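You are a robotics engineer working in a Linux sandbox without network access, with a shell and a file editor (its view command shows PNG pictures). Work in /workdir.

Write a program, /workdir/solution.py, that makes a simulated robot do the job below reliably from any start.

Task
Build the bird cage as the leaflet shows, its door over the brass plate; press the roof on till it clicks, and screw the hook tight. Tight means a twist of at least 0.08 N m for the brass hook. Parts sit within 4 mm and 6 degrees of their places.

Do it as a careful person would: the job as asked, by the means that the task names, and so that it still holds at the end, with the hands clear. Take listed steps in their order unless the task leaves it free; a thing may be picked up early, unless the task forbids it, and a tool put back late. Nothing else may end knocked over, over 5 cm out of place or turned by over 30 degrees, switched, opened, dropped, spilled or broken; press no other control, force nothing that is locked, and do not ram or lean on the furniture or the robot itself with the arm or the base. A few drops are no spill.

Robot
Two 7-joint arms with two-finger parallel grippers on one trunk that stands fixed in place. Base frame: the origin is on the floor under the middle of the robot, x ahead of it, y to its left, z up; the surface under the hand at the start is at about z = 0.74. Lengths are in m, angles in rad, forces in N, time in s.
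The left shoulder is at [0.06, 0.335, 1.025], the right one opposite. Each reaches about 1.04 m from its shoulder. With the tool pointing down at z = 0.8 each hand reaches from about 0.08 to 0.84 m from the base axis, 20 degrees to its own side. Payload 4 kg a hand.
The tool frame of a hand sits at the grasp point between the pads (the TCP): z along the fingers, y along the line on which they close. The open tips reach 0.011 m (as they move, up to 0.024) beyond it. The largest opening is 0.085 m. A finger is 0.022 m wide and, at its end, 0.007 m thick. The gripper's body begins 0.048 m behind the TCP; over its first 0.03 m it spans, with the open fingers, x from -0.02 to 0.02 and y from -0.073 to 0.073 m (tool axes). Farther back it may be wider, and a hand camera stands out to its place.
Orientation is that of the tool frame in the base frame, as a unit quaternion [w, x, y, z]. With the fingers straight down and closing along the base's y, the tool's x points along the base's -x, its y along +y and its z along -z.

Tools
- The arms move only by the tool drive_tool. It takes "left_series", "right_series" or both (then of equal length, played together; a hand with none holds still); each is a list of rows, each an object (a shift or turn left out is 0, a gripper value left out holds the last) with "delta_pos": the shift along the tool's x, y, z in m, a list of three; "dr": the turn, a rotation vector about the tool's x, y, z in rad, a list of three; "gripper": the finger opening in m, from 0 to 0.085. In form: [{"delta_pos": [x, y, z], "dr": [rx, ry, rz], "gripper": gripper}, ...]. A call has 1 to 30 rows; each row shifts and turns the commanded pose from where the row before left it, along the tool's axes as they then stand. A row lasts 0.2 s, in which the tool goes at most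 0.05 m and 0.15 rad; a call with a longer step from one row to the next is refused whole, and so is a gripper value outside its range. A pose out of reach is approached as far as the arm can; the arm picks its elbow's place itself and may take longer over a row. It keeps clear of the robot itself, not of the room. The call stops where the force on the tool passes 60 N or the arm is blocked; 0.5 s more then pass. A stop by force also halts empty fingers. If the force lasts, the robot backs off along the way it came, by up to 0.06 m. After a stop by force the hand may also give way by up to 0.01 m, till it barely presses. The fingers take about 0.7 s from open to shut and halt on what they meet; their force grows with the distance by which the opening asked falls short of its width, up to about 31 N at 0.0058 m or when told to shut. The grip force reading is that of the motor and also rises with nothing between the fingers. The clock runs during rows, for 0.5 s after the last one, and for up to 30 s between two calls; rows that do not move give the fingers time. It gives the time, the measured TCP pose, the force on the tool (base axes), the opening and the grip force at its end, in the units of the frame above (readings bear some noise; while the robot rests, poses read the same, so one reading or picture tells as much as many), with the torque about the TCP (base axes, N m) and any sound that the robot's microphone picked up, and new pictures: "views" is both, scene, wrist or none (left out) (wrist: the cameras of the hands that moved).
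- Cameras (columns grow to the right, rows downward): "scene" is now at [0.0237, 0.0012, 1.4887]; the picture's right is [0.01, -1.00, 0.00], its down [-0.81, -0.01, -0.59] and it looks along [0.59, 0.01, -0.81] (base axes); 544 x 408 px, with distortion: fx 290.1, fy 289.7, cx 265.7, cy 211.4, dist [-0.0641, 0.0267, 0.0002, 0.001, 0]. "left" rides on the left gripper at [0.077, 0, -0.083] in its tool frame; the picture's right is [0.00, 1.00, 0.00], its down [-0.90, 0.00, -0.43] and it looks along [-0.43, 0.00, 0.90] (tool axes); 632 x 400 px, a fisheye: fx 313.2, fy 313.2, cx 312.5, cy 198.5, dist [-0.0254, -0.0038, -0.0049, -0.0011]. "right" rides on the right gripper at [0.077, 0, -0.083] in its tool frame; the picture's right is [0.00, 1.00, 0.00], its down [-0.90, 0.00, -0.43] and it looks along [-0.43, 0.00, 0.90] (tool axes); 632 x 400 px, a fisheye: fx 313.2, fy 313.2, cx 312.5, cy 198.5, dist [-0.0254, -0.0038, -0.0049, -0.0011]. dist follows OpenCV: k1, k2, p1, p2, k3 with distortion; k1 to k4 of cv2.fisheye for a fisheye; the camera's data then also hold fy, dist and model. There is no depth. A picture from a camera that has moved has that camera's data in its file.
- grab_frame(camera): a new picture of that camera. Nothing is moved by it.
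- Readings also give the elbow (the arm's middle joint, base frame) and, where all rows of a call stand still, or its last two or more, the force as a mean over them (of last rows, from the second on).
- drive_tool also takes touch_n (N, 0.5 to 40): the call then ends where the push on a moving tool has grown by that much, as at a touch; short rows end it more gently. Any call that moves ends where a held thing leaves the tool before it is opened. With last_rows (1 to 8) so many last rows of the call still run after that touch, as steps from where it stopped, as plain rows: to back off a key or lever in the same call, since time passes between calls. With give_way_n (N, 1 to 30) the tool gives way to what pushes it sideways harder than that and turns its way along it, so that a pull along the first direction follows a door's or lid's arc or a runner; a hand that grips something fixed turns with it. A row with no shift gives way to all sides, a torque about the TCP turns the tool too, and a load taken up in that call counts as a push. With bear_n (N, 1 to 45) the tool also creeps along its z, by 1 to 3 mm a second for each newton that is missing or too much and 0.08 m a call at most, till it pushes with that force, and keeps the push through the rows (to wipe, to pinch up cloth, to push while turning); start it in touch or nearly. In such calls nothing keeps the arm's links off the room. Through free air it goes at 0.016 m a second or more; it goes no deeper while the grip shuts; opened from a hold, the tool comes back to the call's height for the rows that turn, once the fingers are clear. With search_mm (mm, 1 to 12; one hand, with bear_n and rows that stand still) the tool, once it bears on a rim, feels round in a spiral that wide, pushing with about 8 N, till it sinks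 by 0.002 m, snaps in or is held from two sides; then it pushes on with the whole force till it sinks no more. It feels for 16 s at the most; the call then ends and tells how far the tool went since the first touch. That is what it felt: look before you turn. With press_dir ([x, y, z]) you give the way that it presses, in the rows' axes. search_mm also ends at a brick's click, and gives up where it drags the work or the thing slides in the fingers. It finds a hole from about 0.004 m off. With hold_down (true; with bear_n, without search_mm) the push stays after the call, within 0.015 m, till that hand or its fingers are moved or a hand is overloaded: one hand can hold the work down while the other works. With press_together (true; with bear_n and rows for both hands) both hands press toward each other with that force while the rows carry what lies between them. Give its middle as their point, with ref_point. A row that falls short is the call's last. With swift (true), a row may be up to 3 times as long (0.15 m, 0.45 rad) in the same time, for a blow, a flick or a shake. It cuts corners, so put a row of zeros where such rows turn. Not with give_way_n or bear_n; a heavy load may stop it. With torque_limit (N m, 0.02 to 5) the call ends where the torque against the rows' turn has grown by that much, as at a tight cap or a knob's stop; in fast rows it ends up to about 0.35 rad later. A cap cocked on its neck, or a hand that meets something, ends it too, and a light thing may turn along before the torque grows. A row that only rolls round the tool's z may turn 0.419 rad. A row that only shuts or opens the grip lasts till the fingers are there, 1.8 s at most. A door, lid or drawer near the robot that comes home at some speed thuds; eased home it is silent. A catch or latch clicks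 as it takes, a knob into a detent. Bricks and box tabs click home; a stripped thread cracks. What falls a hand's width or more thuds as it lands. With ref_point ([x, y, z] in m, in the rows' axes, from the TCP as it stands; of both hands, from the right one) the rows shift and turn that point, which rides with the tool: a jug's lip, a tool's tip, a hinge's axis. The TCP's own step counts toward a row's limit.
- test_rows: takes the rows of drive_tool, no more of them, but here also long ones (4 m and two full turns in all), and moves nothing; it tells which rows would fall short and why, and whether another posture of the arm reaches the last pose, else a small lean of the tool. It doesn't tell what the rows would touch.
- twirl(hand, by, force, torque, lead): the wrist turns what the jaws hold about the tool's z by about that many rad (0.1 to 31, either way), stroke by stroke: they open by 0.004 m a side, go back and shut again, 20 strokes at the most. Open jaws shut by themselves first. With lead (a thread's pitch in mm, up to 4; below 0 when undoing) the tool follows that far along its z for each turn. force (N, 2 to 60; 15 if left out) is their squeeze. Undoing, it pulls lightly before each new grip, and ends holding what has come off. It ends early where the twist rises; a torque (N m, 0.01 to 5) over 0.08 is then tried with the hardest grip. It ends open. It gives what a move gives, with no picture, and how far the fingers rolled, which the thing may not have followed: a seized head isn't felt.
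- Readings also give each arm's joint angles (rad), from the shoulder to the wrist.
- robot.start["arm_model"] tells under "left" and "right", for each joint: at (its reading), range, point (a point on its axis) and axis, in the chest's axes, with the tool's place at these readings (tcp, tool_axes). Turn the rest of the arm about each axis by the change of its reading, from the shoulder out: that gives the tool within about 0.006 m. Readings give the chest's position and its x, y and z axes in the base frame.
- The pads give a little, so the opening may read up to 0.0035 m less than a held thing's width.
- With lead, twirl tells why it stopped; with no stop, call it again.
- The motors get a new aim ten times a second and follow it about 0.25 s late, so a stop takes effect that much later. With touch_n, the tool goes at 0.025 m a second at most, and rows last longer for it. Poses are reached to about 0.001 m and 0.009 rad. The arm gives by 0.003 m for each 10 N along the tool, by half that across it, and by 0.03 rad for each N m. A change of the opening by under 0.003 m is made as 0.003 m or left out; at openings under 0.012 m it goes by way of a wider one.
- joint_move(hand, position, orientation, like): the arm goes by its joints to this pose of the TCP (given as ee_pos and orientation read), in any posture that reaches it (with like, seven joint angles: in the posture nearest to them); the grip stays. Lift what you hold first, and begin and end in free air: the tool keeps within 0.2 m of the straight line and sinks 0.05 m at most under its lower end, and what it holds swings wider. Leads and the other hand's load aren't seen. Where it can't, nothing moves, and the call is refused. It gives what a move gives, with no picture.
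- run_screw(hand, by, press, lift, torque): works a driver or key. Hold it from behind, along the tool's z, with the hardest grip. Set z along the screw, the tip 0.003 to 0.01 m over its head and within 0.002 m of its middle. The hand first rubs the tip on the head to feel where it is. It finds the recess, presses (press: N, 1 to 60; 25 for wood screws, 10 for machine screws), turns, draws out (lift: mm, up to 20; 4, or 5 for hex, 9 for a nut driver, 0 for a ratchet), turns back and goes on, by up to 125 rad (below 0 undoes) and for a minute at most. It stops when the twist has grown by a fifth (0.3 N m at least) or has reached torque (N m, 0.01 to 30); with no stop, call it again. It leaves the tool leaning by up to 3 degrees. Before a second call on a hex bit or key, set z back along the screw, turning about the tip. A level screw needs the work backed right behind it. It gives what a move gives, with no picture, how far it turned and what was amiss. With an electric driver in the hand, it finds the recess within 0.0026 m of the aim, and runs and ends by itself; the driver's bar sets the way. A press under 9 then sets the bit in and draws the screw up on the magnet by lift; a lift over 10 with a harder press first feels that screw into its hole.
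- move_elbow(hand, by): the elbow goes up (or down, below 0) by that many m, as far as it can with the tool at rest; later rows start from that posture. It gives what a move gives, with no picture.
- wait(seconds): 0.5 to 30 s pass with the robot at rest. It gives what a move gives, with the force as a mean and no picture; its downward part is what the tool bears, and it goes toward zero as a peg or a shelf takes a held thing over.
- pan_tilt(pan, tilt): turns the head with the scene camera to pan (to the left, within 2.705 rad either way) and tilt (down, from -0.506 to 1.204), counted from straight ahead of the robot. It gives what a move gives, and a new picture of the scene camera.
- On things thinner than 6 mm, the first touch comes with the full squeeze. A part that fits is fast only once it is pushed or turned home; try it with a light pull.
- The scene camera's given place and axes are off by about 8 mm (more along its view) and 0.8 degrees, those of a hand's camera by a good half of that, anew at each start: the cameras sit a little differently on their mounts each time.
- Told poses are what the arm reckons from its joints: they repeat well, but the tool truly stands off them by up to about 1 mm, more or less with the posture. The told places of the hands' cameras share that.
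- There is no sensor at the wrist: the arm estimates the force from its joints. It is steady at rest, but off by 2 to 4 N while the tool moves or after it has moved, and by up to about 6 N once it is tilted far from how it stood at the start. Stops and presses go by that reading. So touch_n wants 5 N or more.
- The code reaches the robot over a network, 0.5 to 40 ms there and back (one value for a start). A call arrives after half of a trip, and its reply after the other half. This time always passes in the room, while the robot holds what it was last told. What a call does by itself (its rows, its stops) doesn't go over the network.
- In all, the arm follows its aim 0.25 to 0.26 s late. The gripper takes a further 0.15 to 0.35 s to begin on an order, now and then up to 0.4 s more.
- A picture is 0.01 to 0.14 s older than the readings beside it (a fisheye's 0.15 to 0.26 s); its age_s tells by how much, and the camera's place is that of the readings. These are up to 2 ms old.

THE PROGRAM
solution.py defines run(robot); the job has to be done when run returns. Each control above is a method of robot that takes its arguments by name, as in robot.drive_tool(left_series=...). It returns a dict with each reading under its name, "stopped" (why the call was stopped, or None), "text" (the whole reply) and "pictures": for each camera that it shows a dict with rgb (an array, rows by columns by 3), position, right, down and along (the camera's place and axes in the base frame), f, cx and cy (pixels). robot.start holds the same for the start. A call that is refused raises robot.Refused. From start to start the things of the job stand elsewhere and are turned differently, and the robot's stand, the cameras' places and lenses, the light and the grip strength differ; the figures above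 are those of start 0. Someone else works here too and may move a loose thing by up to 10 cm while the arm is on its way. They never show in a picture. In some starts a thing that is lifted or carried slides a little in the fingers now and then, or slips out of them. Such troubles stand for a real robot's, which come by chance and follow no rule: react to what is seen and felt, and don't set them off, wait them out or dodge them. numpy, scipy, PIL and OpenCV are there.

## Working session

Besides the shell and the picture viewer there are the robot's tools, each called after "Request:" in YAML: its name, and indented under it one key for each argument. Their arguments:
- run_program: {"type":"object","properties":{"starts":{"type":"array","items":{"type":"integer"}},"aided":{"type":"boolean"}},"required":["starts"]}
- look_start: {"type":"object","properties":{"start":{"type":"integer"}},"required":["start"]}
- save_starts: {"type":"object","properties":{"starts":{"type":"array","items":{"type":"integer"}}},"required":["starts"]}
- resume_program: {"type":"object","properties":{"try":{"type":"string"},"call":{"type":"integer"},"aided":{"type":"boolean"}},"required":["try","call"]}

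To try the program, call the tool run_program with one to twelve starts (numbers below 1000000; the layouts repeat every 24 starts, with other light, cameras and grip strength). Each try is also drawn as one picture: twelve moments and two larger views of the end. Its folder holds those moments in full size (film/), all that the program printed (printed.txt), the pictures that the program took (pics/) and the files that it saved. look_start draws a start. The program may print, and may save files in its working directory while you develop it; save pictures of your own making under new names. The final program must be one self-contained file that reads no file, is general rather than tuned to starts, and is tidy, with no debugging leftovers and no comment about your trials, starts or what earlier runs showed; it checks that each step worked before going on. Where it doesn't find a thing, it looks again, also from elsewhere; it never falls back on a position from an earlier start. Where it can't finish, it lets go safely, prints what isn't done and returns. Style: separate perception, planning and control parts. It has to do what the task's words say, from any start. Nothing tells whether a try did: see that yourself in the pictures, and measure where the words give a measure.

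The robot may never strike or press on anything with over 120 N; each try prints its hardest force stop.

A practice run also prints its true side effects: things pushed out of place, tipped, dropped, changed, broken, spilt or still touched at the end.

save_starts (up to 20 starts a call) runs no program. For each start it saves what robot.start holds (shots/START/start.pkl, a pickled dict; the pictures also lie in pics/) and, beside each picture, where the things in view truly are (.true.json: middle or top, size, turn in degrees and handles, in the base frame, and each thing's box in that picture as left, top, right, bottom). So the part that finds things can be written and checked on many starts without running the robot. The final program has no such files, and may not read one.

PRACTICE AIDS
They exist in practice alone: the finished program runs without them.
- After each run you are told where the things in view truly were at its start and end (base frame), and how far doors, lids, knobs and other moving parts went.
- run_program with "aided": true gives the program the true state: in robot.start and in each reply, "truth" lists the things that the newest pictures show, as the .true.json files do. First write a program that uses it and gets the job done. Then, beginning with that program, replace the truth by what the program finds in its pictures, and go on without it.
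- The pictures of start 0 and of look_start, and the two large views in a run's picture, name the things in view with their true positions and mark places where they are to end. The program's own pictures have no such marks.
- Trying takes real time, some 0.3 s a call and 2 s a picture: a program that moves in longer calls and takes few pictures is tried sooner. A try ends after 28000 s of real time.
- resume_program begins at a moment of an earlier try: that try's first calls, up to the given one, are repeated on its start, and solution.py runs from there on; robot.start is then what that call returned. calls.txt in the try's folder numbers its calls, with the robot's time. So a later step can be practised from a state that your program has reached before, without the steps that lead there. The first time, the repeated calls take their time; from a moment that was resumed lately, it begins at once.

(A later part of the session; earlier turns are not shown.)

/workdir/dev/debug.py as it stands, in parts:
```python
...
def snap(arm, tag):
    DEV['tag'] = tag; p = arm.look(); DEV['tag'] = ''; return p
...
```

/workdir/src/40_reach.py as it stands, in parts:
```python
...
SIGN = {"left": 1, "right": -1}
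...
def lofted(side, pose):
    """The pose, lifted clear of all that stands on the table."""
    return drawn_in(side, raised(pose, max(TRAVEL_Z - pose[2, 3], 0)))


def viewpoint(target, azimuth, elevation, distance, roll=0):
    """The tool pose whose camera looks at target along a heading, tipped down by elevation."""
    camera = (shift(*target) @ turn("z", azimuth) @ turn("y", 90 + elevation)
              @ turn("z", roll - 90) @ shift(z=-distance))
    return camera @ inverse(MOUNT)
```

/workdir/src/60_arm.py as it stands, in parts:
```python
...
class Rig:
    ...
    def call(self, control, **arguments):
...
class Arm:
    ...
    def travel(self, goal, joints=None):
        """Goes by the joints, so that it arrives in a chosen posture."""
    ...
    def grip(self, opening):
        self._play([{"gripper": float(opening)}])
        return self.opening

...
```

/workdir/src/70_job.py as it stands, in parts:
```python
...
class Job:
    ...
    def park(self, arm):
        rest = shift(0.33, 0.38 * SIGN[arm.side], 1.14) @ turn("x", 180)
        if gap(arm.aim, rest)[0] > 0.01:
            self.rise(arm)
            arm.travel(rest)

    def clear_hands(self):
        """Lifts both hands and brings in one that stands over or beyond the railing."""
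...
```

```bash
cd /workdir && cat src/60_arm.py src/70_job.py
```

```text
# ======================================================================================
# Control: the arms
# ======================================================================================

class Trouble(Exception):
    """A step did not go as planned."""


class Rig:
    """The robot and its newest readings."""

    def __init__(self, robot):
        self.robot = robot
        self.readings = dict(robot.start)

    def call(self, control, **arguments):
        try:
            reply = getattr(self.robot, control)(**arguments)
        except self.robot.Refused as refusal:
            raise Trouble(f"the robot refused {control}: {refusal}") from refusal
        self.readings.update(reply)
        return reply


class Arm:
    """One arm. Its aim is the pose last commanded."""
    WIDE = 0.085

    def __init__(self, rig, side):
        self.rig, self.side = rig, side
        self.camera = Camera(side)
        self.aim = self.pose

    def reading(self, name):
        return np.array(self.rig.readings[f"{self.side}_{name}"])

    @property
    def pose(self):
        pose = shift(*self.reading("ee_pos"))
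        pose[:3, :3] = Rotation.from_quat(np.roll(self.reading("orientation"), -1)).as_matrix()
        return pose

    @property
    def opening(self):
        return float(self.reading("gripper_width"))

    @property
    def hand(self):
        return Thing("hand", hand_shape(round(self.opening, 3)), self.pose)

    def _play(self, rows, **options):
        return self.rig.call("drive_tool", **{f"{self.side}_series": rows}, **options)

    def follow(self, path, opening=None, **options):
        """Drives through the poses, one to a row. Returns why it stopped, or None."""
        steps = [untwist(inverse(a) @ b) for a, b in zip([self.aim] + path, path)]
        rows = [{"delta_pos": step[:3].tolist(), "dr": step[3:].tolist()} for step in steps]
        if opening is not None:
            rows[0]["gripper"] = float(opening)
        self.aim = path[-1]
        for first in range(0, len(rows), 30):
            stopped = self._play(rows[first:first + 30], **options)["stopped"]
            if stopped:
                self.aim = self.pose
                return stopped
        if "bear_n" in options or "give_way_n" in options or gap(self.aim, self.pose)[0] > 5 * MM:
            self.aim = self.pose
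        return None

    def move(self, goal, step=0.04, angle=7.0, **options):
        return self.follow(line_path(self.aim, goal, step, angle), **options)

    def travel(self, goal, joints=None):
        """Goes by the joints, so that it arrives in a chosen posture."""
        joints = posture(self.side, goal).joints if joints is None else joints
        if joints is None:
            raise Trouble(f"the {self.side} arm cannot reach its next pose")
        quaternion = np.roll(Rotation.from_matrix(goal[:3, :3]).as_quat(), 1)
        reply = self.rig.call("joint_move", hand=self.side, position=goal[:3, 3].tolist(),
                              orientation=quaternion.tolist(), like=joints.tolist())
        self.aim = self.pose if reply["stopped"] else goal
        if gap(self.pose, goal)[0] > 10 * MM:
            raise Trouble(f"the {self.side} arm was stopped on its way: {reply['stopped']}")

    def grip(self, opening):
        self._play([{"gripper": float(opening)}])
        return self.opening

    def look(self):
        self.rig.call("wait", seconds=0.5)
        reply = self.rig.call("grab_frame", camera=self.side)
        return Picture(reply["pictures"][self.side], self.camera, self.opening)


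# ======================================================================================
# Control: the assembly
# ======================================================================================

# seat: gives the part's goal; entry: how far above it the part first meets what receives it;
# receivers: the parts that it goes into, with their play; slip: its play in the fingers (tool axes);
# view: azimuth, elevation and distance from which the other hand watches.
Step = namedtuple("Step", "part grips seat entry receivers slip view standoff", defaults=[0.0])

FLAT_SLIP = spread(3, 0.8, 3, 0.4, 2.5, 0.4)
ROUND_SLIP = spread(3, 0.8, 3, 1.5, 3, 1.5)
IN_GROOVES = spread(0.7, 0.4, 0.3, 0.15, 0.1, 0.15)


class Job:
    def __init__(self, robot):
        self.rig = Rig(robot)
        self.arms = {side: Arm(self.rig, side) for side in SIGN}
        self.scene = Scene()
        self.rack_home = None

    def other(self, arm):
        return self.arms["left" if arm.side == "right" else "right"]

    def arm_for(self, thing):
        return self.arms["left" if thing.pose[1, 3] > self.scene.frame.pose[1, 3] else "right"]

    # ------------------------------------------------------------------ getting about

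    def rise(self, arm):
        if arm.aim[2, 3] < TRAVEL_Z - 5 * MM:
            arm.move(lofted(arm.side, arm.aim))

    def park(self, arm):
        rest = shift(0.33, 0.38 * SIGN[arm.side], 1.14) @ turn("x", 180)
        if gap(arm.aim, rest)[0] > 0.01:
            self.rise(arm)
            arm.travel(rest)

    def clear_hands(self):
        """Lifts both hands and brings in one that stands over or beyond the railing."""
        for arm in self.arms.values():
            if abs(arm.aim[1, 3]) > 0.45:
                arm.move(at_height(arm.aim, 1.2))
                arm.move(shift(y=0.36 * SIGN[arm.side] - arm.aim[1, 3]) @ arm.aim)
            elif arm.aim[2, 3] < 1.08:
                arm.move(at_height(arm.aim, 1.08))

    def take_view(self, arm, target, wish, bodies=(), things=()):
        """Brings a hand's camera to look at target. Returns the way back, or None if there is no such view."""
        self.rise(arm)
        for way, joints in itertools.islice(plan_views(arm.side, target, wish, self.scene.things + list(things), bodies), 8):
            try:
                arm.travel(way[0], joints)
            except Trouble:
                continue
            arm.follow(line_path(way[0], way[1]) + line_path(way[1], way[2]), opening=Arm.WIDE)
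            return way[1]
        return None

    # ------------------------------------------------------------------ looking

    def survey(self):
        scene = self.scene
        self.clear_hands()
        for arm in self.arms.values():
            self.park(arm)
        self.find_all()
        middle = scene.frame.pose[:3, 3] + (0, 0, 0.08)
        pictures = []
        for arm in self.arms.values():
            sign = SIGN[arm.side]
            for azimuth, elevation, roll in ((-10, 55, 180), (-75, 55, 135), (-35, 65, 0)):
                arm.travel(lofted(arm.side, viewpoint(middle, sign * azimuth, elevation, 0.36, sign * roll)))
                pictures.append(arm.look())
            self.park(arm)
        if not scene.calibrate(pictures):
            raise Trouble("the cameras could not be calibrated on the frame")

    def locate(self, arm, thing, play):
        if not self.scene.relocate(thing, [arm.look()], play):
            raise Trouble(f"the {thing.name} is not where it was")

    # ------------------------------------------------------------------ one part

    def plan(self, arm, step):
        return plan_transfer(arm.side, step.part, step.seat(), step.grips, self.scene.things)

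    def grasp(self, arm, part, grips, grip, joints):
        """Closes the fingers on a part, looking at it twice on the way."""
        def tool():
            return levelled(part.pose) @ grip

        self.rise(arm)
        arm.travel(lofted(arm.side, tool()), joints)
        arm.grip(grips.opening)
        self.locate(arm, part, ROUGH)
        arm.move(raised(tool() @ shift(z=-BACK_OFF), 0.01))
        self.locate(arm, part, FINE)
        arm.move(tool() @ shift(z=-BACK_OFF))
        if arm.move(tool(), 0.005, touch_n=9):
            raise Trouble(f"the hand met something on its way to the {part.name}")
        if abs(arm.grip(0) - grips.width) > 2.5 * MM:
            raise Trouble(f"the fingers did not close on the {part.name}")
        part.pose = levelled(part.pose)

    def let_go(self, arm, grips):
        arm.grip(grips.width + 0.008)
        arm.move(arm.aim @ shift(z=-BACK_OFF), 0.01)

    def take(self, arm, step, plan):
        """Grips the part and lifts it to the carrying height."""
        part = step.part
        self.grasp(arm, part, step.grips, plan.start_turn @ plan.grip, plan.joints)
        low, free, high = way_out(arm.side, part.pose @ plan.start_turn, plan.grip, carry_height(part.shape, step.seat()))
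        self.scene.taken(part)
        stopped = arm.follow(line_path(low, free, 0.01) + line_path(free, high, 0.025))
        part.pose = arm.pose @ inverse(plan.grip)
        if stopped:
            raise Trouble(f"the {part.name} was lost while lifting: {stopped}")

    def carry(self, arm, step, path, **options):
        hold = inverse(arm.pose) @ step.part.pose
        stopped = arm.follow(path, **options)
        step.part.pose = arm.pose @ hold
        return stopped

    def bring(self, arm, step, place):
        """Moves the hand so that the held part comes to this place."""
        hold = inverse(arm.pose) @ step.part.pose
        arm.move(place @ inverse(hold), 0.003, 1.0, touch_n=9)
        step.part.pose = arm.pose @ hold

    def sight(self, arm, step, watching):
        pictures = [arm.look()] + [self.other(arm).look()] * watching
        if not self.scene.sight(step.part, arm.pose, step.slip, step.receivers, pictures, [arm.hand]):
            raise Trouble(f"the {step.part.name} is not seen in the hand")

    def install(self, step):
        part = step.part
        arm = self.arm_for(part)
        helper = self.other(arm)
        plan = self.plan(arm, step)
        if plan is None:
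            raise Trouble(f"there is no way to take the {part.name} to its place")

        def goal(above=0.0):
            return raised(step.seat() @ plan.goal_turn, above)

        self.park(helper)
        self.take(arm, step, plan)
        aside = shift(y=-step.standoff)
        over = at_height(goal(), carry_height(part.shape, goal())) @ aside
        way = line_path(arm.aim, over @ plan.grip, 0.03, 6, plan.long_way)
        stops = way[len(way) // 2::3] + [way[-1], goal() @ plan.grip]
        bodies = [body(arm.side, pose, elbow) for pose, elbow in zip(stops, posture(arm.side, stops).elbow)]
        loads = [Thing("load", part.shape, pose @ inverse(plan.grip)) for pose in stops]
        way_back = self.take_view(helper, goal(step.entry)[:3, 3] + (0, 0, 0.02), step.view, bodies, loads)
        if self.carry(arm, step, way):
            raise Trouble(f"the {part.name} was lost on its way")
        if self.carry(arm, step, line_path(arm.aim, goal(step.entry + 0.016) @ aside @ plan.grip, 0.005), touch_n=9):
            raise Trouble(f"the {part.name} met something on its way")
        for _ in range(4):
            self.sight(arm, step, way_back is not None)
            place = goal(step.entry + 0.004)
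            corners = np.array([part.shape.low, part.shape.high])
            miss = np.linalg.norm((apply(part.pose, corners) - apply(place, corners))[:, :2], axis=1).max()
            if miss < 0.7 * MM and part.pose[2, 3] < place[2, 3] + 3 * MM:
                break
            self.bring(arm, step, place)
        self.lower(arm, step, goal)
        self.let_go(arm, step.grips)
        self.check(arm, step, goal, way_back is not None)
        self.rise(arm)
        if way_back is not None:
            helper.move(way_back)

    def lower(self, arm, step, goal):
        def sink(height, pace, force):
            path = line_path(arm.aim, raised(arm.aim, goal(height)[2, 3] - step.part.pose[2, 3]), pace)
            return self.carry(arm, step, path, touch_n=force)

        stopped = sink(max(step.entry - 0.008, 0), 0.0015, 6)
        if not stopped and step.entry > 0.02:
            stopped = sink(0.005, 0.005, 10)
        if not stopped:
            sink(-0.002, 0.0015, 6)
        if step.part.pose[2, 3] > goal(0.004)[2, 3]:
            raise Trouble(f"the {step.part.name} did not go in")

    def check(self, arm, step, goal, watching):
        pictures = [arm.look()] + [self.other(arm).look()] * watching
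        part = step.part
        if not self.scene.sight(part, part.pose, spread(2, 2, 2, 1.5, 1.5, 1.5), {}, pictures, [arm.hand]):
            raise Trouble(f"the {part.name} is not seen in its place")

    # ------------------------------------------------------------------ the rack

    def drag_rack(self, price):
        scene = self.scene
        rack, front, arm = scene.rack, scene.front, self.arm_for(scene.rack)
        riders = scene.company(rack)
        others = [thing for thing in scene.things if thing not in riders]
        stops = plan_drag(arm.side, rack, front, others, price)
        if stops is None:
            return False
        grip, joints = plan_handle_grip(arm.side, stops, inverse(rack.pose) @ levelled(front.pose))
        self.park(self.other(arm))
        self.grasp(arm, front, GRILLE_GRIPS, grip, joints)
        group = Group(riders, rack.pose)
        hold = inverse(rack.pose) @ arm.aim
        arm.follow([pose @ hold for a, b in zip([rack.pose] + stops[1:], stops[1:]) for pose in line_path(a, b, 0.008, 2.5)])
        group.pose = at_height(levelled(arm.pose @ inverse(hold)), TABLE_Z)
        group.commit()
        self.let_go(arm, GRILLE_GRIPS)
        self.rise(arm)
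        self.locate(arm, rack, ROUGH)
        return True

    def fit_grilles(self, steps):
        """Puts in the grilles that stand behind the front one, moving their rack where they are out of reach."""
        scene = self.scene
        self.rack_home = scene.rack.pose
        for index, step in enumerate(steps):
            arm = self.arm_for(step.part)
            plan = self.plan(arm, step)
            if plan is None or plan.cost > 18:
                others = [thing for thing in scene.things if thing not in scene.company(scene.rack)]
                for last in range(len(steps), index, -1):
                    seats = {later.part: later.seat() for later in steps[index:last]}
                    if self.drag_rack(reach_price(arm.side, scene.rack, seats, others)):
                        break
            self.install(step)
        if gap(scene.rack.pose, self.rack_home)[0] > 0.015 or gap(scene.rack.pose, self.rack_home)[1] > 10:
            self.drag_rack(home_price(self.rack_home))

    # ------------------------------------------------------------------ the leaflet

    def steps(self):
        scene = self.scene
        frame = scene.frame

        def grille_step(part, facing):
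            return Step(part, GRILLE_GRIPS, lambda: grille_seat(frame.pose, facing), POST_TOP - SILL, {},
                        FLAT_SLIP, (45, 35, 0.26))

        def cup_step(part, side):
            return Step(part, CUP_GRIPS, lambda: scene.back.pose @ shift(*(RING * (side, 1, 1) - (0, 0, 9.5)) * MM),
                        0.011, {scene.back: IN_GROOVES}, ROUND_SLIP, (-45, 50, 0.24))

        return {
            "pan": Step(scene.pan, PAN_GRIPS, lambda: frame.pose @ shift(z=RECESS), SILL - RECESS, {},
                        spread(3, 1, 3, 2, 2, 0.5), (45, 55, 0.32)),
            "side1": grille_step(scene.sides[0], 90), "side2": grille_step(scene.sides[1], -90),
            "back": grille_step(scene.back, 180),
            "cup1": cup_step(scene.cups[0], 1), "cup2": cup_step(scene.cups[1], -1),
            "perch": Step(scene.perch, PERCH_GRIPS, lambda: frame.pose @ turn("z", 90) @ shift(z=SILL + 0.076),
                          0.014, {side: IN_GROOVES for side in scene.sides}, spread(3, 0.8, 2, 0.2, 2.5, 0.5),
                          (15, 40, 0.26)),
            "front": grille_step(scene.front, 0),
            "door": Step(scene.door, DOOR_GRIPS, lambda: scene.front.pose @ shift(0, -0.0063, 0.016), 0.053,
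                         {scene.front: IN_GROOVES}, ROUND_SLIP, (-60, 35, 0.2), 0.012),
            "roof": Step(scene.roof, ROOF_GRIPS, lambda: frame.pose @ shift(z=POST_TOP), PIN_TOP - POST_TOP, {},
                         spread(3, 1, 3, 1.5, 2.5, 2), (-45, 35, 0.3)),
            "hook": Step(scene.hook, HOOK_GRIPS, lambda: scene.roof.pose @ shift(z=0.052), 0.011,
                         {scene.roof: spread(0.7, 0.7, 0.5, 0.2, 0.2, 0.3)}, spread(3, 0.8, 2, 1.5, 2.5, 4),
                         (-70, 15, 0.19)),
        }
```

```bash
cd /workdir && for f in build.py debug.py truth.py aid.py e7.py e9.py e10.py mkres.py ed.py lg.sh ov.py lib.py p1.py; do echo "#### $f"; cat dev/$f; done
```

```text
#### build.py
"""build.py [final | experiment.py ...]"""
import glob,sys
s=''.join(open(f).read() for f in sorted(glob.glob('/workdir/src/*.py'))).rstrip()+'\n'
if sys.argv[1:]!=['final']:
    s+=open('/workdir/dev/debug.py').read()
    for f in sys.argv[1:]: s+='\n'+open(f).read()
compile(s,'solution.py','exec'); open('/workdir/solution.py','w').write(s); print(len(s.splitlines()),'lines')
#### debug.py


# ---------------------------------------------------------------- development only
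import pickle, time, sys, traceback
np.set_printoptions(suppress=True, precision=2, linewidth=200)
_log = open('log.txt', 'w')
def log(*a): print(*a, file=_log, flush=True)
def mmdeg(T): return untwist(T) / spread(1, 1, 1, 1, 1, 1)
def xyzyaw(T): return 'None' if T is None else '(%.4f %.4f %.4f y%.2f t%.2f)' % (*T[:3, 3], yaw_of(T), tilt_of(T))
_KN = {'time', 'chest position', 'chest axes', 'head pan, tilt', 'truth'}
DEV = {'calls': 0, 'pics': 0, 'truth': {}, 'tag': '', 'things': None}
_call = Rig.call
def _dev_call(self, control, **a):
    DEV['calls'] += 1
    try: r = _call(self, control, **a)
    except Trouble as e: log('   REFUSED', e, {k: np.round(v, 3) for k, v in a.items() if k in ('position', 'orientation', 'like')}); raise
    extra = [l for l in r['text'].split('\n') if l.split(':')[0] not in _KN and not l.startswith(('left_', 'right_', 'picture')) and 'joints allow' not in l]
    if control == 'grab_frame':
        cam = a['camera']; d = dict(r['pictures'][cam]); d['cam'] = cam; d['truth'] = r.get('truth'); d['tag'] = DEV['tag']
        d['state'] = {k: v for k, v in self.readings.items() if k not in ('pictures', 'arm_model', 'truth')}
        if DEV['things']: d['things'] = {t.name: t.pose for t in DEV['things']}
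        name = 'p%03d' % DEV['pics']; DEV['pics'] += 1; DEV['last'] = d
        pickle.dump(d, open(name + '.pkl', 'wb')); log('  #%d' % DEV['calls'], name, cam, DEV['tag'])
    elif control != 'wait':
        for h in ('left', 'right'):
            if a.get('hand') == h or h + '_series' in a:
                opts = {k: v for k, v in a.items() if k not in ('hand', 'position', 'orientation', 'like') and 'series' not in k}
                log('  #%d' % DEV['calls'], h[0], control[:5], len(a.get(h + '_series', [])), opts or '', r[h + '_ee_pos'], 'F', r[h + '_contact_force'], r[h + '_torque'], 'w', r[h + '_gripper_width'],
                    'q', np.array(r[h + '_joint angles']), 'ey %.2f' % r[h + '_elbow'][1], 't', r['time'])
    if extra and control != 'grab_frame': log('      >>', ' | '.join(extra)[:400])
    return r
Rig.call = _dev_call
def snap(arm, tag):
    DEV['tag'] = tag; p = arm.look(); DEV['tag'] = ''; return p
def _wrap(cls, name, before=None, after=None):
    f = getattr(cls, name)
    def g(self, *a, **k):
        if before: before(self, *a, **k)
        t = time.process_time(); r = f(self, *a, **k)
        if after: after(self, r, time.process_time() - t, *a, **k)
        return r
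    setattr(cls, name, g)
def _fit_done(fit, r, t, *a, **k):
    out = []
    for item, six in zip(fit.free, (fit.state * fit.scale).reshape(-1, 6)):
        if not isinstance(item, Picture): out.append('%s %s' % (item.name, np.round(six / spread(1, 1, 1, 1, 1, 1), 1)))
    sup = ' '.join('%s:' % th.name + '/'.join('%.2f' % fit.support(th, p) for p in fit.pictures) for th in fit.targets)
    log('     FIT', sup, '|', ' '.join(out), 'n', sum(len(t.points) for t in fit.traces))
    ims = []
    for P in fit.pictures:
        im = P.data['rgb']; im = np.clip(im * min(2.0, 110 / np.median(im)), 0, 255).astype(np.uint8); im = cv2.resize(im, None, fx=2, fy=2, interpolation=cv2.INTER_CUBIC)
        for tr, f in zip(fit.traces, fit.found):
            if tr.picture is P:
                for p, ok in zip((P.project(apply(tr.thing.pose, tr.points))[0] + .5) * 2 - .5, f): cv2.circle(im, (int(p[0] * 16), int(p[1] * 16)), 16, (0, 255, 0) if ok else (255, 0, 0), -1, cv2.LINE_AA, 4)
        ims.append(im[::-1, ::-1] if P.data['down'][2] > 0 else im)
    DEV['fits'] = DEV.get('fits', 0) + 1
    if len({i.shape for i in ims}) == 1: cv2.imwrite('f%03d_p%03d.jpg' % (DEV['fits'], DEV['pics'] - 1), np.vstack(ims)[:, :, ::-1])
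_wrap(Fit, 'refine', after=_fit_done)
for _n in ('install', 'take', 'lower', 'check'):
    _wrap(Job, _n, before=lambda self, *a, _n=_n, **k: (log('==', _n, [x.part.name for x in a if isinstance(x, Step)]), DEV.update(tag=_n + ' ' + [x.part.name for x in a if isinstance(x, Step)][0]), dump(self) if _n == 'install' else 0))
_wrap(Job, 'drag_rack', before=lambda self, *a: (log('== drag'), DEV.update(tag='drag')))
_wrap(Job, 'bring', before=lambda self, arm, step, place: log('     BRING', np.round(mmdeg(inverse(place) @ step.part.pose), 2)))
_wrap(Job, 'lower', after=lambda self, r, t, arm, step, goal: log('     LOWERED', np.round(mmdeg(inverse(goal()) @ step.part.pose), 2)))
_wrap(Job, 'check', after=lambda self, r, t, arm, step, goal, w: log('     CHECK', np.round(mmdeg(inverse(goal()) @ step.part.pose), 2), xyzyaw(step.part.pose)))
_wrap(Job, '__init__', after=lambda self, r, t, robot: DEV.update(things=self.scene.things))
def dump(job):
    s = job.scene
    st = {'poses': {t.name: t.pose for t in s.things}, 'holders': {h.name: [p.name for p in ps] for h, ps in s.holders.items()}, 'cams': {k: a.camera.pose for k, a in job.arms.items()}, 'rack_home': job.rack_home}
    pickle.dump(st, open('state_%03d.pkl' % DEV['calls'], 'wb'))
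def restore(job, st):
    s = job.scene; by = {t.name: t for t in s.things}
    for n, p in st['poses'].items(): by[n].pose = np.array(p)
    s.holders = {by[h]: [by[p] for p in ps] for h, ps in st['holders'].items()}
    for k, p in st['cams'].items(): job.arms[k].camera.pose = np.array(p)
    job.rack_home = None if st['rack_home'] is None else np.array(st['rack_home'])
#### truth.py
def truth_poses(T):
    """name -> list of poses"""
    out={}
    for t in T:
        n=t['name']; x,y,z=t['centre']; yaw=t['yaw']; f=t['foot_top_z'][0]
        off={'side grille':7,'back grille':20.5,'front grille':-5,'sliding door':-9}.get(n,0)
        if n=='cage frame': yaw+=90
        if n=='wooden perch': f=z
        P=upright(x,y,f,yaw)@shift(0,-off*MM,0)
        L=out.setdefault(n,[])
        if not any(gap(P,Q)[0]<.005 for Q in L): L.append(P)
    return out
def shot_truth(s):
    import json
    T=[]
    for c in('scene','left','right'): T+=json.load(open(f'/workdir/shots/{s}/pics/000_{c}.true.json'))['things']
    return truth_poses(T)
def truth_things(P):
    W={}
    def add(k,shape,pose): W[k]=Thing(k,shape,pose)
    add('frame',FRAME,P['cage frame'][0]); add('pan',PAN,P['floor pan'][0]); add('roof',ROOF,P['cage roof'][0])
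    if 'grille holder' in P: rack=P['grille holder'][0]
    else: rack=P['front grille'][0]@shift(0,-SLOTS[0],-SHELF)
    add('rack',RACK,rack)
    for k,sh,sl in zip(('front','side1','side2','back'),(FRONT_GRILLE,SIDE_GRILLE,SIDE_GRILLE,BACK_GRILLE),SLOTS): add(k,sh,rack@shift(0,sl,SHELF))
    add('perch',PERCH,P['wooden perch'][0]); add('pholder',PERCH_HOLDER,raised(P['wooden perch'][0],-.032))
    add('door',DOOR,P['sliding door'][0]); add('dholder',DOOR_HOLDER,P['door holder'][0] if 'door holder' in P else P['sliding door'][0]@shift(.025,0,-.018)); add('hook',HOOK,P['brass hook'][0])
    for i,c in enumerate(P['seed cup']): add('cup%d'%(i+1),CUP,c)
    return W
#### aid.py
exec_truth = True
def _by_key(s): return dict(frame=s.frame, pan=s.pan, rack=s.rack, front=s.front, side1=s.sides[0], side2=s.sides[1], back=s.back, cup1=s.cups[0], cup2=s.cups[1], perch=s.perch, pholder=s.perch_holder, door=s.door, dholder=s.door_holder, roof=s.roof, hook=s.hook)
def _find_all(self):
    T = list(self.rig.robot.start['truth']) + list(self.rig.call('grab_frame', camera='scene')['truth'])
    W = truth_things(truth_poses(T)); s = self.scene
    for k, t in _by_key(s).items(): t.pose = W[k].pose
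Job.find_all = _find_all
def _refind(self, part):
    P = truth_poses(self.rig.call('grab_frame', camera='scene')['truth'])
    name = {'floor pan': 'floor pan', 'roof': 'cage roof', 'perch': 'wooden perch', 'hook': 'brass hook'}.get(part.name, part.name.replace('first ', '').replace('second ', ''))
    new = min(P[name], key=lambda p: gap(p, part.pose)[0]); log('   REFIND', part.name, xyzyaw(part.pose), xyzyaw(new))
    move = new @ inverse(part.pose)
    if gap(new, part.pose)[0] > 0.004:
        for t in self.scene.company(part): t.pose = move @ t.pose
_install = Job.install
def _retry(self, step):
    for k in range(2):
        try: return _install(self, step)
        except Trouble as e:
            log('TROUBLE', e)
            if k or not any(w in str(e) for w in ('did not close', 'met something', 'not where')): raise
            arm = self.arm_for(step.part); arm.grip(step.grips.opening); arm.move(arm.aim @ shift(z=-BACK_OFF)); self.park(arm); _refind(self, step.part)
Job.install = _retry
#### e7.py
def run(robot):
    job = Job(robot)
    try:
        job.survey()
        S = job.steps()
        job.install(S['pan'])
        job.fit_grilles([S['side1'], S['side2'], S['back']])
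        for k in ('cup1', 'cup2', 'perch', 'front', 'door', 'roof'): job.install(S[k])
    except Trouble as e:
        print('TROUBLE', e); log('TROUBLE', e)
    dump(job)
#### e9.py
def run(robot):
    job = Job(robot); restore(job, ST)
    try:
        arm = job.arms['right']; helper = job.arms['left']
        def rest(tag):
            r = job.rig.call('wait', seconds=0.5); T = job.rig.call('grab_frame', camera='left')['truth']
            log('@', tag, 'yaw %.1f' % yaw_of(arm.pose), r['right_contact_force'], r['right_torque'], r['right_gripper_width'], [(t['yaw'], t['centre']) for t in T if 'hook' in t['name'] or 'frame' in t['name']])
        rest('open'); arm.grip(0); rest('shut')
        for k in range(32):
            arm.follow([arm.aim @ turn('z', 1.5 if k < 20 else 4)] * 1); rest(k)
    except Trouble as e:
        print('TROUBLE', e); log('TROUBLE', e)
#### e10.py
def run(robot):
    job = Job(robot)
    job.clear_hands()
    for arm in job.arms.values(): job.park(arm)
    for arm in job.arms.values():
        sign = SIGN[arm.side]
        arm.travel(viewpoint((0.64, sign * 0.24, 0.76), 0, 80, 0.42, 180)); snap(arm, 'over')
    middle = np.array([.615, -.02, .82])
    for arm in job.arms.values(): job.park(arm)
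    for arm in job.arms.values():
        sign = SIGN[arm.side]
        for azimuth, elevation, roll in ((-10, 55, 180), (-75, 55, 135), (-35, 65, 0)):
            arm.travel(lofted(arm.side, viewpoint(middle, sign * azimuth, elevation, 0.36, sign * roll))); snap(arm, 'cal')
        job.park(arm)
#### mkres.py
"""mkres.py run call -> dev/_st.py with ST = state"""
import sys,glob,pickle,numpy as np
st=pickle.load(open(glob.glob('/workdir/runs/%03d_*/state_%03d.pkl'%(int(sys.argv[1]),int(sys.argv[2])))[0],'rb'))
def c(x):
    if isinstance(x,dict): return {k:c(v) for k,v in x.items()}
    if isinstance(x,np.ndarray): return x.tolist()
    return x
open('/workdir/dev/_st.py','w').write('ST = '+repr(c(st))+'\n')
#### ed.py
def sub(f,old,new,cnt=1):
    f='/workdir/'+f; s=open(f).read(); assert old in s,(f,old); open(f,'w').write(s.replace(old,new) if cnt==0 else s.replace(old,new,cnt))
def cut(f,a,b,new):
    f='/workdir/'+f; s=open(f).read(); i=s.index(a); j=s.index(b,i) if b else len(s); open(f,'w').write(s[:i]+new+s[j:])
M,V,S,R,P,A,J=['src/%s.py'%n for n in('10_models','20_vision','30_scene','40_reach','50_plans','60_arm','70_job')]
#### lg.sh
#!/bin/bash
# lg.sh run [from-pattern]: compact log
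f=$(ls -d /workdir/runs/$(printf %03d $1)_*)/log.txt
sed -E 's/ q \[[^]]*\]//; s/ +/ /g' $f | awk -v p="$2" 'p==""||s||$0~p{s=1;print}' | grep -v ' p[0-9][0-9][0-9] ' | cut -c1-${3:-170}
#### ov.py
"""ov.py run n cols scale f1 f2 ...: overlays side by side"""
import sys,glob,cv2,numpy as np
r,cols,sc=int(sys.argv[1]),int(sys.argv[2]),float(sys.argv[3]); ims=[]
for f in sys.argv[4:]:
    k=None
    if ':' in f: f,k=f.split(':')
    p=glob.glob(f'/workdir/runs/{r:03d}_*/f{int(f):03d}_*.jpg')[0]; a=cv2.imread(p); T=np.split(a,max(1,a.shape[0]//800)) if a.shape[0]%800==0 else [a]
    for t in (T if k is None else [T[int(k)]]):
        t=cv2.resize(t,(int(1264*sc),int(800*sc)),interpolation=cv2.INTER_AREA); cv2.putText(t,p.split('/')[-1],(4,16),0,.55,(0,255,255),1); ims.append(t)
while len(ims)%cols: ims.append(ims[0]*0)
cv2.imwrite('/workdir/pics/v.png',np.vstack([np.hstack(ims[i:i+cols]) for i in range(0,len(ims),cols)]))
#### lib.py
import glob,pickle,sys,os
for _f in sorted(glob.glob('/workdir/src/*.py')): exec(compile(open(_f).read(),_f,'exec'))
np.set_printoptions(suppress=True,precision=2,linewidth=170)
def load(p): return pickle.load(open(p,'rb'))
def path(p):
    if p.endswith('.pkl'): return p
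    r,n=p.split('/'); return glob.glob(f'/workdir/runs/{int(r):03d}_*/{n}.pkl')[0]
def pic(p,cams):
    d=load(path(p)); h=d['cam']; P=Picture(d,cams[h],d['state'].get(h+'_gripper_width')); P.name=p; return P
def save(p,im): cv2.imwrite(p,np.ascontiguousarray(im[:,:,::-1]))
def sheet(ims,n=3,p='/workdir/pics/v.png'):
    H=max(i.shape[0] for i in ims);W=max(i.shape[1] for i in ims)
    ims=[np.pad(i,((0,H-i.shape[0]+2),(0,W-i.shape[1]+2),(0,0))) for i in ims]
    while len(ims)%n: ims.append(ims[0]*0)
    save(p,np.vstack([np.hstack(ims[i:i+n]) for i in range(0,len(ims),n)]))
def overlay(fit,P,s=2,crop=None,size=None,only=None):
    tr=[(t,f) for t,f in zip(fit.traces,fit.found) if t.picture is P]
    im=P.data['rgb']; g=min(2.0,110/np.median(im)); im=np.clip(im*g,0,255).astype(np.uint8)
    x0=y0=0
    if crop:
        px=np.vstack([t.pixels for t,f in tr if only is None or t.thing in only] or [np.array([[0,0],[631,399]])]); lo=np.maximum(px.min(0)-12,0).astype(int); hi=(px.max(0)+12).astype(int)
        x0,y0=lo; im=im[y0:hi[1],x0:hi[0]]; s=min(size/max(im.shape[:2]),6)
    im=cv2.resize(im,None,fx=s,fy=s,interpolation=cv2.INTER_CUBIC)
    for t,f in tr:
        px=(P.project(apply(t.thing.pose,t.points))[0]-(x0,y0)+0.5)*s-0.5
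        for p,ok in zip(px,f): cv2.circle(im,(int(p[0]*16),int(p[1]*16)),16,(0,255,0) if ok else (255,0,0),-1,cv2.LINE_AA,4)
    return im[::-1,::-1].copy() if P.pads is not None else im
def mmdeg(T): return untwist(T)/spread(1,1,1,1,1,1)
def grid(P,T,w,h,px=500,step=10,o2=(0,0),plane='xy',off=0,label='',gain=None):
    """rectified view of a plane of pose T (mm)"""
    res=w/px; U,V=np.meshgrid(o2[0]-w/2+np.arange(px)*res,o2[1]+h/2-np.arange(int(h/res))*res)
    L=np.full(U.shape+(3,),float(off)); L[...,'xyz'.index(plane[0])]=U; L[...,'xyz'.index(plane[1])]=V
    im=P.sample(P.project(apply(T,L*MM))[0]); im=np.clip(im*(gain or min(2.5,120/np.median(im))),0,255).astype(np.uint8); H=im.shape[0]
    us=np.arange(np.ceil((o2[0]-w/2)/step),(o2[0]+w/2)/step)*step; vs=np.arange(np.ceil((o2[1]-h/2)/step),(o2[1]+h/2)/step)*step
    k=max(1,int(np.ceil(30*res/step)))
    for u in us:
        X=int(round((u-o2[0]+w/2)/res))
        if round(u/step)%k==0: cv2.putText(im,'%d'%u,(X-10,H-4),0,0.36,(255,255,0),1)
        for v in vs: cv2.drawMarker(im,(X,int(round((h/2-(v-o2[1]))/res))),(0,255,255),cv2.MARKER_CROSS,4,1)
    for v in vs: cv2.putText(im,'%d'%v,(1,int(round((h/2-(v-o2[1]))/res))+4),0,0.36,(255,255,0),1)
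    cv2.putText(im,label,(40,14),0,0.5,(255,255,255),1)
    return im

from scipy.spatial import cKDTree
def dimfit(pics,items,scenery,free,fingers=False,rounds=4,widths=(2.0,1.5,1.0),sig=2.0,fixed=(),show=True):
    """items: list of (things, builder, dims dict). Fits dims with poses."""
    targets=[t for th,_,_ in items for t in th]
    fit=Fit(pics,targets,scenery,free,fingers)
    keys=[(i,k) for i,(_,_,d) in enumerate(items) for k in d if k not in fixed]
    d0={ik:items[ik[0]][2][ik[1]] for ik in keys}
    for r in range(rounds):
        for th,b,d in items:
            s=b(**d)
            for t in th: t.shape=s
        band=widths if r<rounds-2 else (1.0,0.8,0.7)
        fit._trace(math.ceil(3*band[0]))
        pert={ik:items[ik[0]][1](**{**items[ik[0]][2],ik[1]:items[ik[0]][2][ik[1]]+1e-5}) for ik in keys}
        JD=[]
        for tr in fit.traces:
            J=np.zeros((len(tr.points),len(keys)))
            if tr.thing in targets:
                eye=apply(inverse(tr.thing.pose),tr.picture.view[:3,3]); E=tr.thing.shape.edges(eye)[0]
                idx=cKDTree(E).query(tr.points)[1]; g=tr.linearise()[2]@tr.thing.pose[:3,:3]
                for j,ik in enumerate(keys):
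                    if tr.thing in items[ik[0]][0]:
                        E2=pert[ik].edges(eye)[0]
                        if len(E2)!=len(E): continue
                        J[:,j]=(((E2-E)[idx]/1e-5)*g).sum(1)
            JD.append(J)
        JD=np.vstack(JD)*sig
        ev=np.vstack([t.evidence for t in fit.traces]); pl=np.vstack([t.places for t in fit.traces])
        x0=np.array([(items[i][2][k]-d0[i,k])/sig for i,k in keys]); x=x0.copy(); n=len(fit.state)
        for w in np.repeat(band,2):
            off,rows=fit._linearise(); off=off+JD@(x-x0); A=np.c_[rows,JD]
            ms=pl-off[:,None]; W=ev*np.exp(-0.5*(ms/w)**2); best=np.arange(len(A)),W.argmax(1); m,wt=ms[best],W[best]
            H=A.T@(A*wt[:,None])+np.eye(A.shape[1]); st=np.r_[fit.state,x]; st=st+np.linalg.solve(H,A.T@(wt*m)-st)
            fit._set(st[:n]); x=st[n:]
        for (i,k),v in zip(keys,x): items[i][2][k]=d0[i,k]+v*sig
    sd=np.sqrt(np.diag(np.linalg.inv(H)))[n:]*sig
    for th,b,d in items:
        s=b(**d)
        for t in th: t.shape=s
    if show: print(' '.join(f'{k}={items[i][2][k]:.1f}({s:.1f})' for (i,k),s in zip(keys,sd)),' rms',np.sqrt((wt*m*m).sum()/wt.sum()).round(2))
    return fit.refine((1.0,0.8))
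def wireframe(P,things,scenery,centre,size,px=440,gain=None,draw=True,label=''):
    """a zoomed virtual pinhole view at centre (size m wide) with the model's visible edges"""
    eye=P.view[:3,3]; z=unit(np.array(centre)-eye); x=unit(np.cross(z,UP if abs(z[2])<.97 else [1,0,0])); y=np.cross(z,x); D=np.linalg.norm(centre-eye)
    U,V=np.meshgrid(*[(np.arange(px)-px/2)*size/px]*2)
    im=P.sample(P.project(np.array(centre)+U[...,None]*x+V[...,None]*y)[0]); im=np.clip(im*(gain or min(3,115/np.median(im))),0,255).astype(np.uint8)
    for t in things if draw else []:
        s=Shape(t.shape.solids,size/MM/70); pts=apply(t.pose,s.edges(apply(inverse(t.pose),eye))[0]); r=pts-eye
        uv=np.c_[r@x,r@y]/(r@z)[:,None]*D*px/size+px/2; k=((uv>0)&(uv<px)).all(1); r,uv=r[k],uv[k]
        if not len(r): continue
        dep=first_hits(list({*scenery,t}),eye,unit(r))[0]
        for p in uv[dep>np.linalg.norm(r,axis=1)-0.0004]: cv2.circle(im,(int(p[0]*16),int(p[1]*16)),10,(0,255,255),-1,cv2.LINE_AA,4)
    cv2.putText(im,label or P.name,(4,14),0,0.45,(255,255,0),1)
    return im
def show(names,n=3,s=1.0,gain=None):
    ims=[]
    for nm in names:
        d=load(path(nm)); im=d['rgb']; g=gain or min(2.0,110/np.median(im)); im=np.clip(im*g,0,255).astype(np.uint8)
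        if d['down'][2]>0: im=im[::-1,::-1]
        im=cv2.resize(im,None,fx=s,fy=s,interpolation=cv2.INTER_CUBIC); cv2.putText(im,nm+' '+d.get('tag',''),(4,14),0,0.5,(255,255,0),1); ims.append(im)
    sheet(ims,n)
def cams0():
    cams={h:Camera(h) for h in('left','right')}
    cams['left'].pose=twist(spread(2.8,2.2,-1.8,-.48,-.54,0)); cams['right'].pose=twist(spread(-.5,-6,-2.8,-.36,.1,.32)); return cams
def toolpose(nm,h):
    s=load(path(nm))['state']; T=shift(*s[h+'_ee_pos']); T[:3,:3]=Rotation.from_quat(np.roll(s[h+'_orientation'],-1)).as_matrix(); return T
def scene_at(nm,cams=None):
    """Scene with the poses believed when the picture was taken"""
    s=Scene(); d=load(path(nm))
    for t in s.things: t.pose=d['things'][t.name]
    return s
exec(open('/workdir/dev/truth.py').read())
def by_key(s): return dict(frame=s.frame, pan=s.pan, rack=s.rack, front=s.front, side1=s.sides[0], side2=s.sides[1], back=s.back, cup1=s.cups[0], cup2=s.cups[1], perch=s.perch, pholder=s.perch_holder, door=s.door, dholder=s.door_holder, roof=s.roof, hook=s.hook)
def shot_scene(n):
    W=truth_things(shot_truth(n)); s=Scene()
    for k,t in by_key(s).items(): t.pose=W[k].pose
    return s
def shot_pic(n,h):
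    st=load(f'/workdir/shots/{n}/start.pkl'); cam=Camera(h); P=Picture(st['pictures'][h],cam,st.get(h+'_gripper_width')); P.name=f's{n}{h[0]}'
    if h!='scene': Fit([P],[],[],{cam:MOUNT_ERROR},True).search(40).search(24).search(10).refine()
    return P
def material_samples(P,s,out):
    pts=np.vstack([apply(t.pose,t.shape.cloud) for t in s.things]+[np.c_[np.random.rand(3000,2)*(.6,1.1)+(.44,-.57),np.full(3000,.74)]]); eye=P.view[:3,3]
    pts=pts+np.random.randn(*pts.shape)*.004; px,ins=P.project(pts); pts,px=pts[ins],px[ins]; r=unit(pts-eye)
    sc=s.scenery()+([Thing('h',P.pads,P.tool)] if P.pads else [])
    d,m,_=first_hits(sc,eye,r); ok=np.ones(len(r),bool); a=unit(np.cross(r,[.3,.2,1])); b=np.cross(r,a)
    for v in(a,-a,b,-b): ok&=first_hits(sc,eye,unit(r+v*1.8/313))[1]==m
    T=P.tones(P.sample(px[None])[0])
    for k,i in MATERIAL.items():
        if (ok&(m==i)).sum()>8: out.setdefault(k,[]).append((P.name,T[ok&(m==i)]))
def cams0():
    cams={h:Camera(h) for h in('left','right')}
    for h,p in load('/workdir/dev/cams0.pkl').items(): cams[h].pose=p
    return cams
#### p1.py
exec(open('/workdir/dev/lib.py').read()); exec(open('/workdir/dev/truth.py').read())
import time
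def desc(p,part):
    if p is None: return 'NONE'
    g=p.grip; lean=math.degrees(math.acos(-g[2,2]))
    return 'c%.1f u%.0f l%.0f%s%s'%(p.cost,g[0,3]/MM,lean,'^' if g[2,0]>=0 else 'v','L'*p.long_way)
for s in map(int,sys.argv[1:]):
    W=truth_things(shot_truth(s)); F=W['frame'].pose; print('== layout',s,'rack',W['rack'].pose[:2,3],yaw_of(W['rack'].pose).__round__(),end=' ')
    def do(k,goal,grips):
        side='left' if W[k].pose[1,3]>0 else 'right'
        t=time.time(); p=plan_transfer(side,W[k],goal,grips,list(W.values())); W[k].pose=goal; return k+' '+desc(p,W[k])
    o=[do('pan',F@shift(z=RECESS),PAN_GRIPS)]
    seats={W['side1']:grille_seat(F,90),W['side2']:grille_seat(F,-90),W['back']:grille_seat(F,180)}
    old=W['rack'].pose; riders=[W[k] for k in('rack','front','side1','side2','back')]
    def drag(price):
        t=time.time(); stops=plan_drag('left',W['rack'],W['front'],[t for t in W.values() if t not in riders],price)
        if stops is None: print('NO DRAG %.1fs'%(time.time()-t),end=' '); return False
        new=stops[-1]; print('->',round(yaw_of(stops[1])),(new[:2,3]*1000).round(),round(yaw_of(new)),'%.1fs'%(time.time()-t),end=' ')
        D=new@inverse(W['rack'].pose)
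        for t in riders: t.pose=D@t.pose
        return True
    for i,(t,g) in enumerate(seats.items()):
        p=plan_transfer('left',t,g,GRILLE_GRIPS,list(W.values()))
        if p is None or p.cost>20:
            for n in range(3,i,-1):
                if drag(reach_price('left',W['rack'],dict(list(seats.items())[i:n]),[t for t in W.values() if t not in riders])): break
        o+=[do(t.name,g,GRILLE_GRIPS)]; riders.remove(t)
    drag(home_price(old)); print()
    B=W['back'].pose
    o+=[do('cup1',B@shift(*(RING*(1,1,1)-(0,0,9))*MM),CUP_GRIPS),do('cup2',B@shift(*(RING*(-1,1,1)-(0,0,9))*MM),CUP_GRIPS),
    do('perch',F@turn('z',90)@shift(z=SILL+.074),PERCH_GRIPS),do('front',grille_seat(F,0),GRILLE_GRIPS)]
    o+=[do('door',W['front'].pose@shift(0,-.0065,.016),DOOR_GRIPS),do('roof',F@shift(z=POST_TOP),ROOF_GRIPS),do('hook',F@shift(z=POST_TOP+.052),HOOK_GRIPS)]
    print('   ',' | '.join(o))
```

```bash
cd /workdir && cat > dev/e10.py <<'EOF'
def run(robot):
    job = Job(robot)
    job.clear_hands()
    for arm in job.arms.values(): job.park(arm)
    for arm in job.arms.values():
        sign = SIGN[arm.side]
        arm.travel(viewpoint((0.64, sign * 0.24, 0.76), 0, 80, 0.42, 0)); arm.grip(0.085); snap(arm, 'over')
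    middle = np.array([.615, -.02, .82])
    for arm in job.arms.values(): job.park(arm)
    for arm in job.arms.values():
        sign = SIGN[arm.side]
        for azimuth, elevation, roll in ((-10, 55, 180), (-75, 55, 135), (-35, 65, 0)):
            arm.travel(lofted(arm.side, viewpoint(middle, sign * azimuth, elevation, 0.36, sign * roll))); snap(arm, 'cal')
        job.park(arm)
    r = job.rig.call('grab_frame', camera='scene')
EOF
python3 dev/build.py dev/e10.py
```

```text
1637 lines
```

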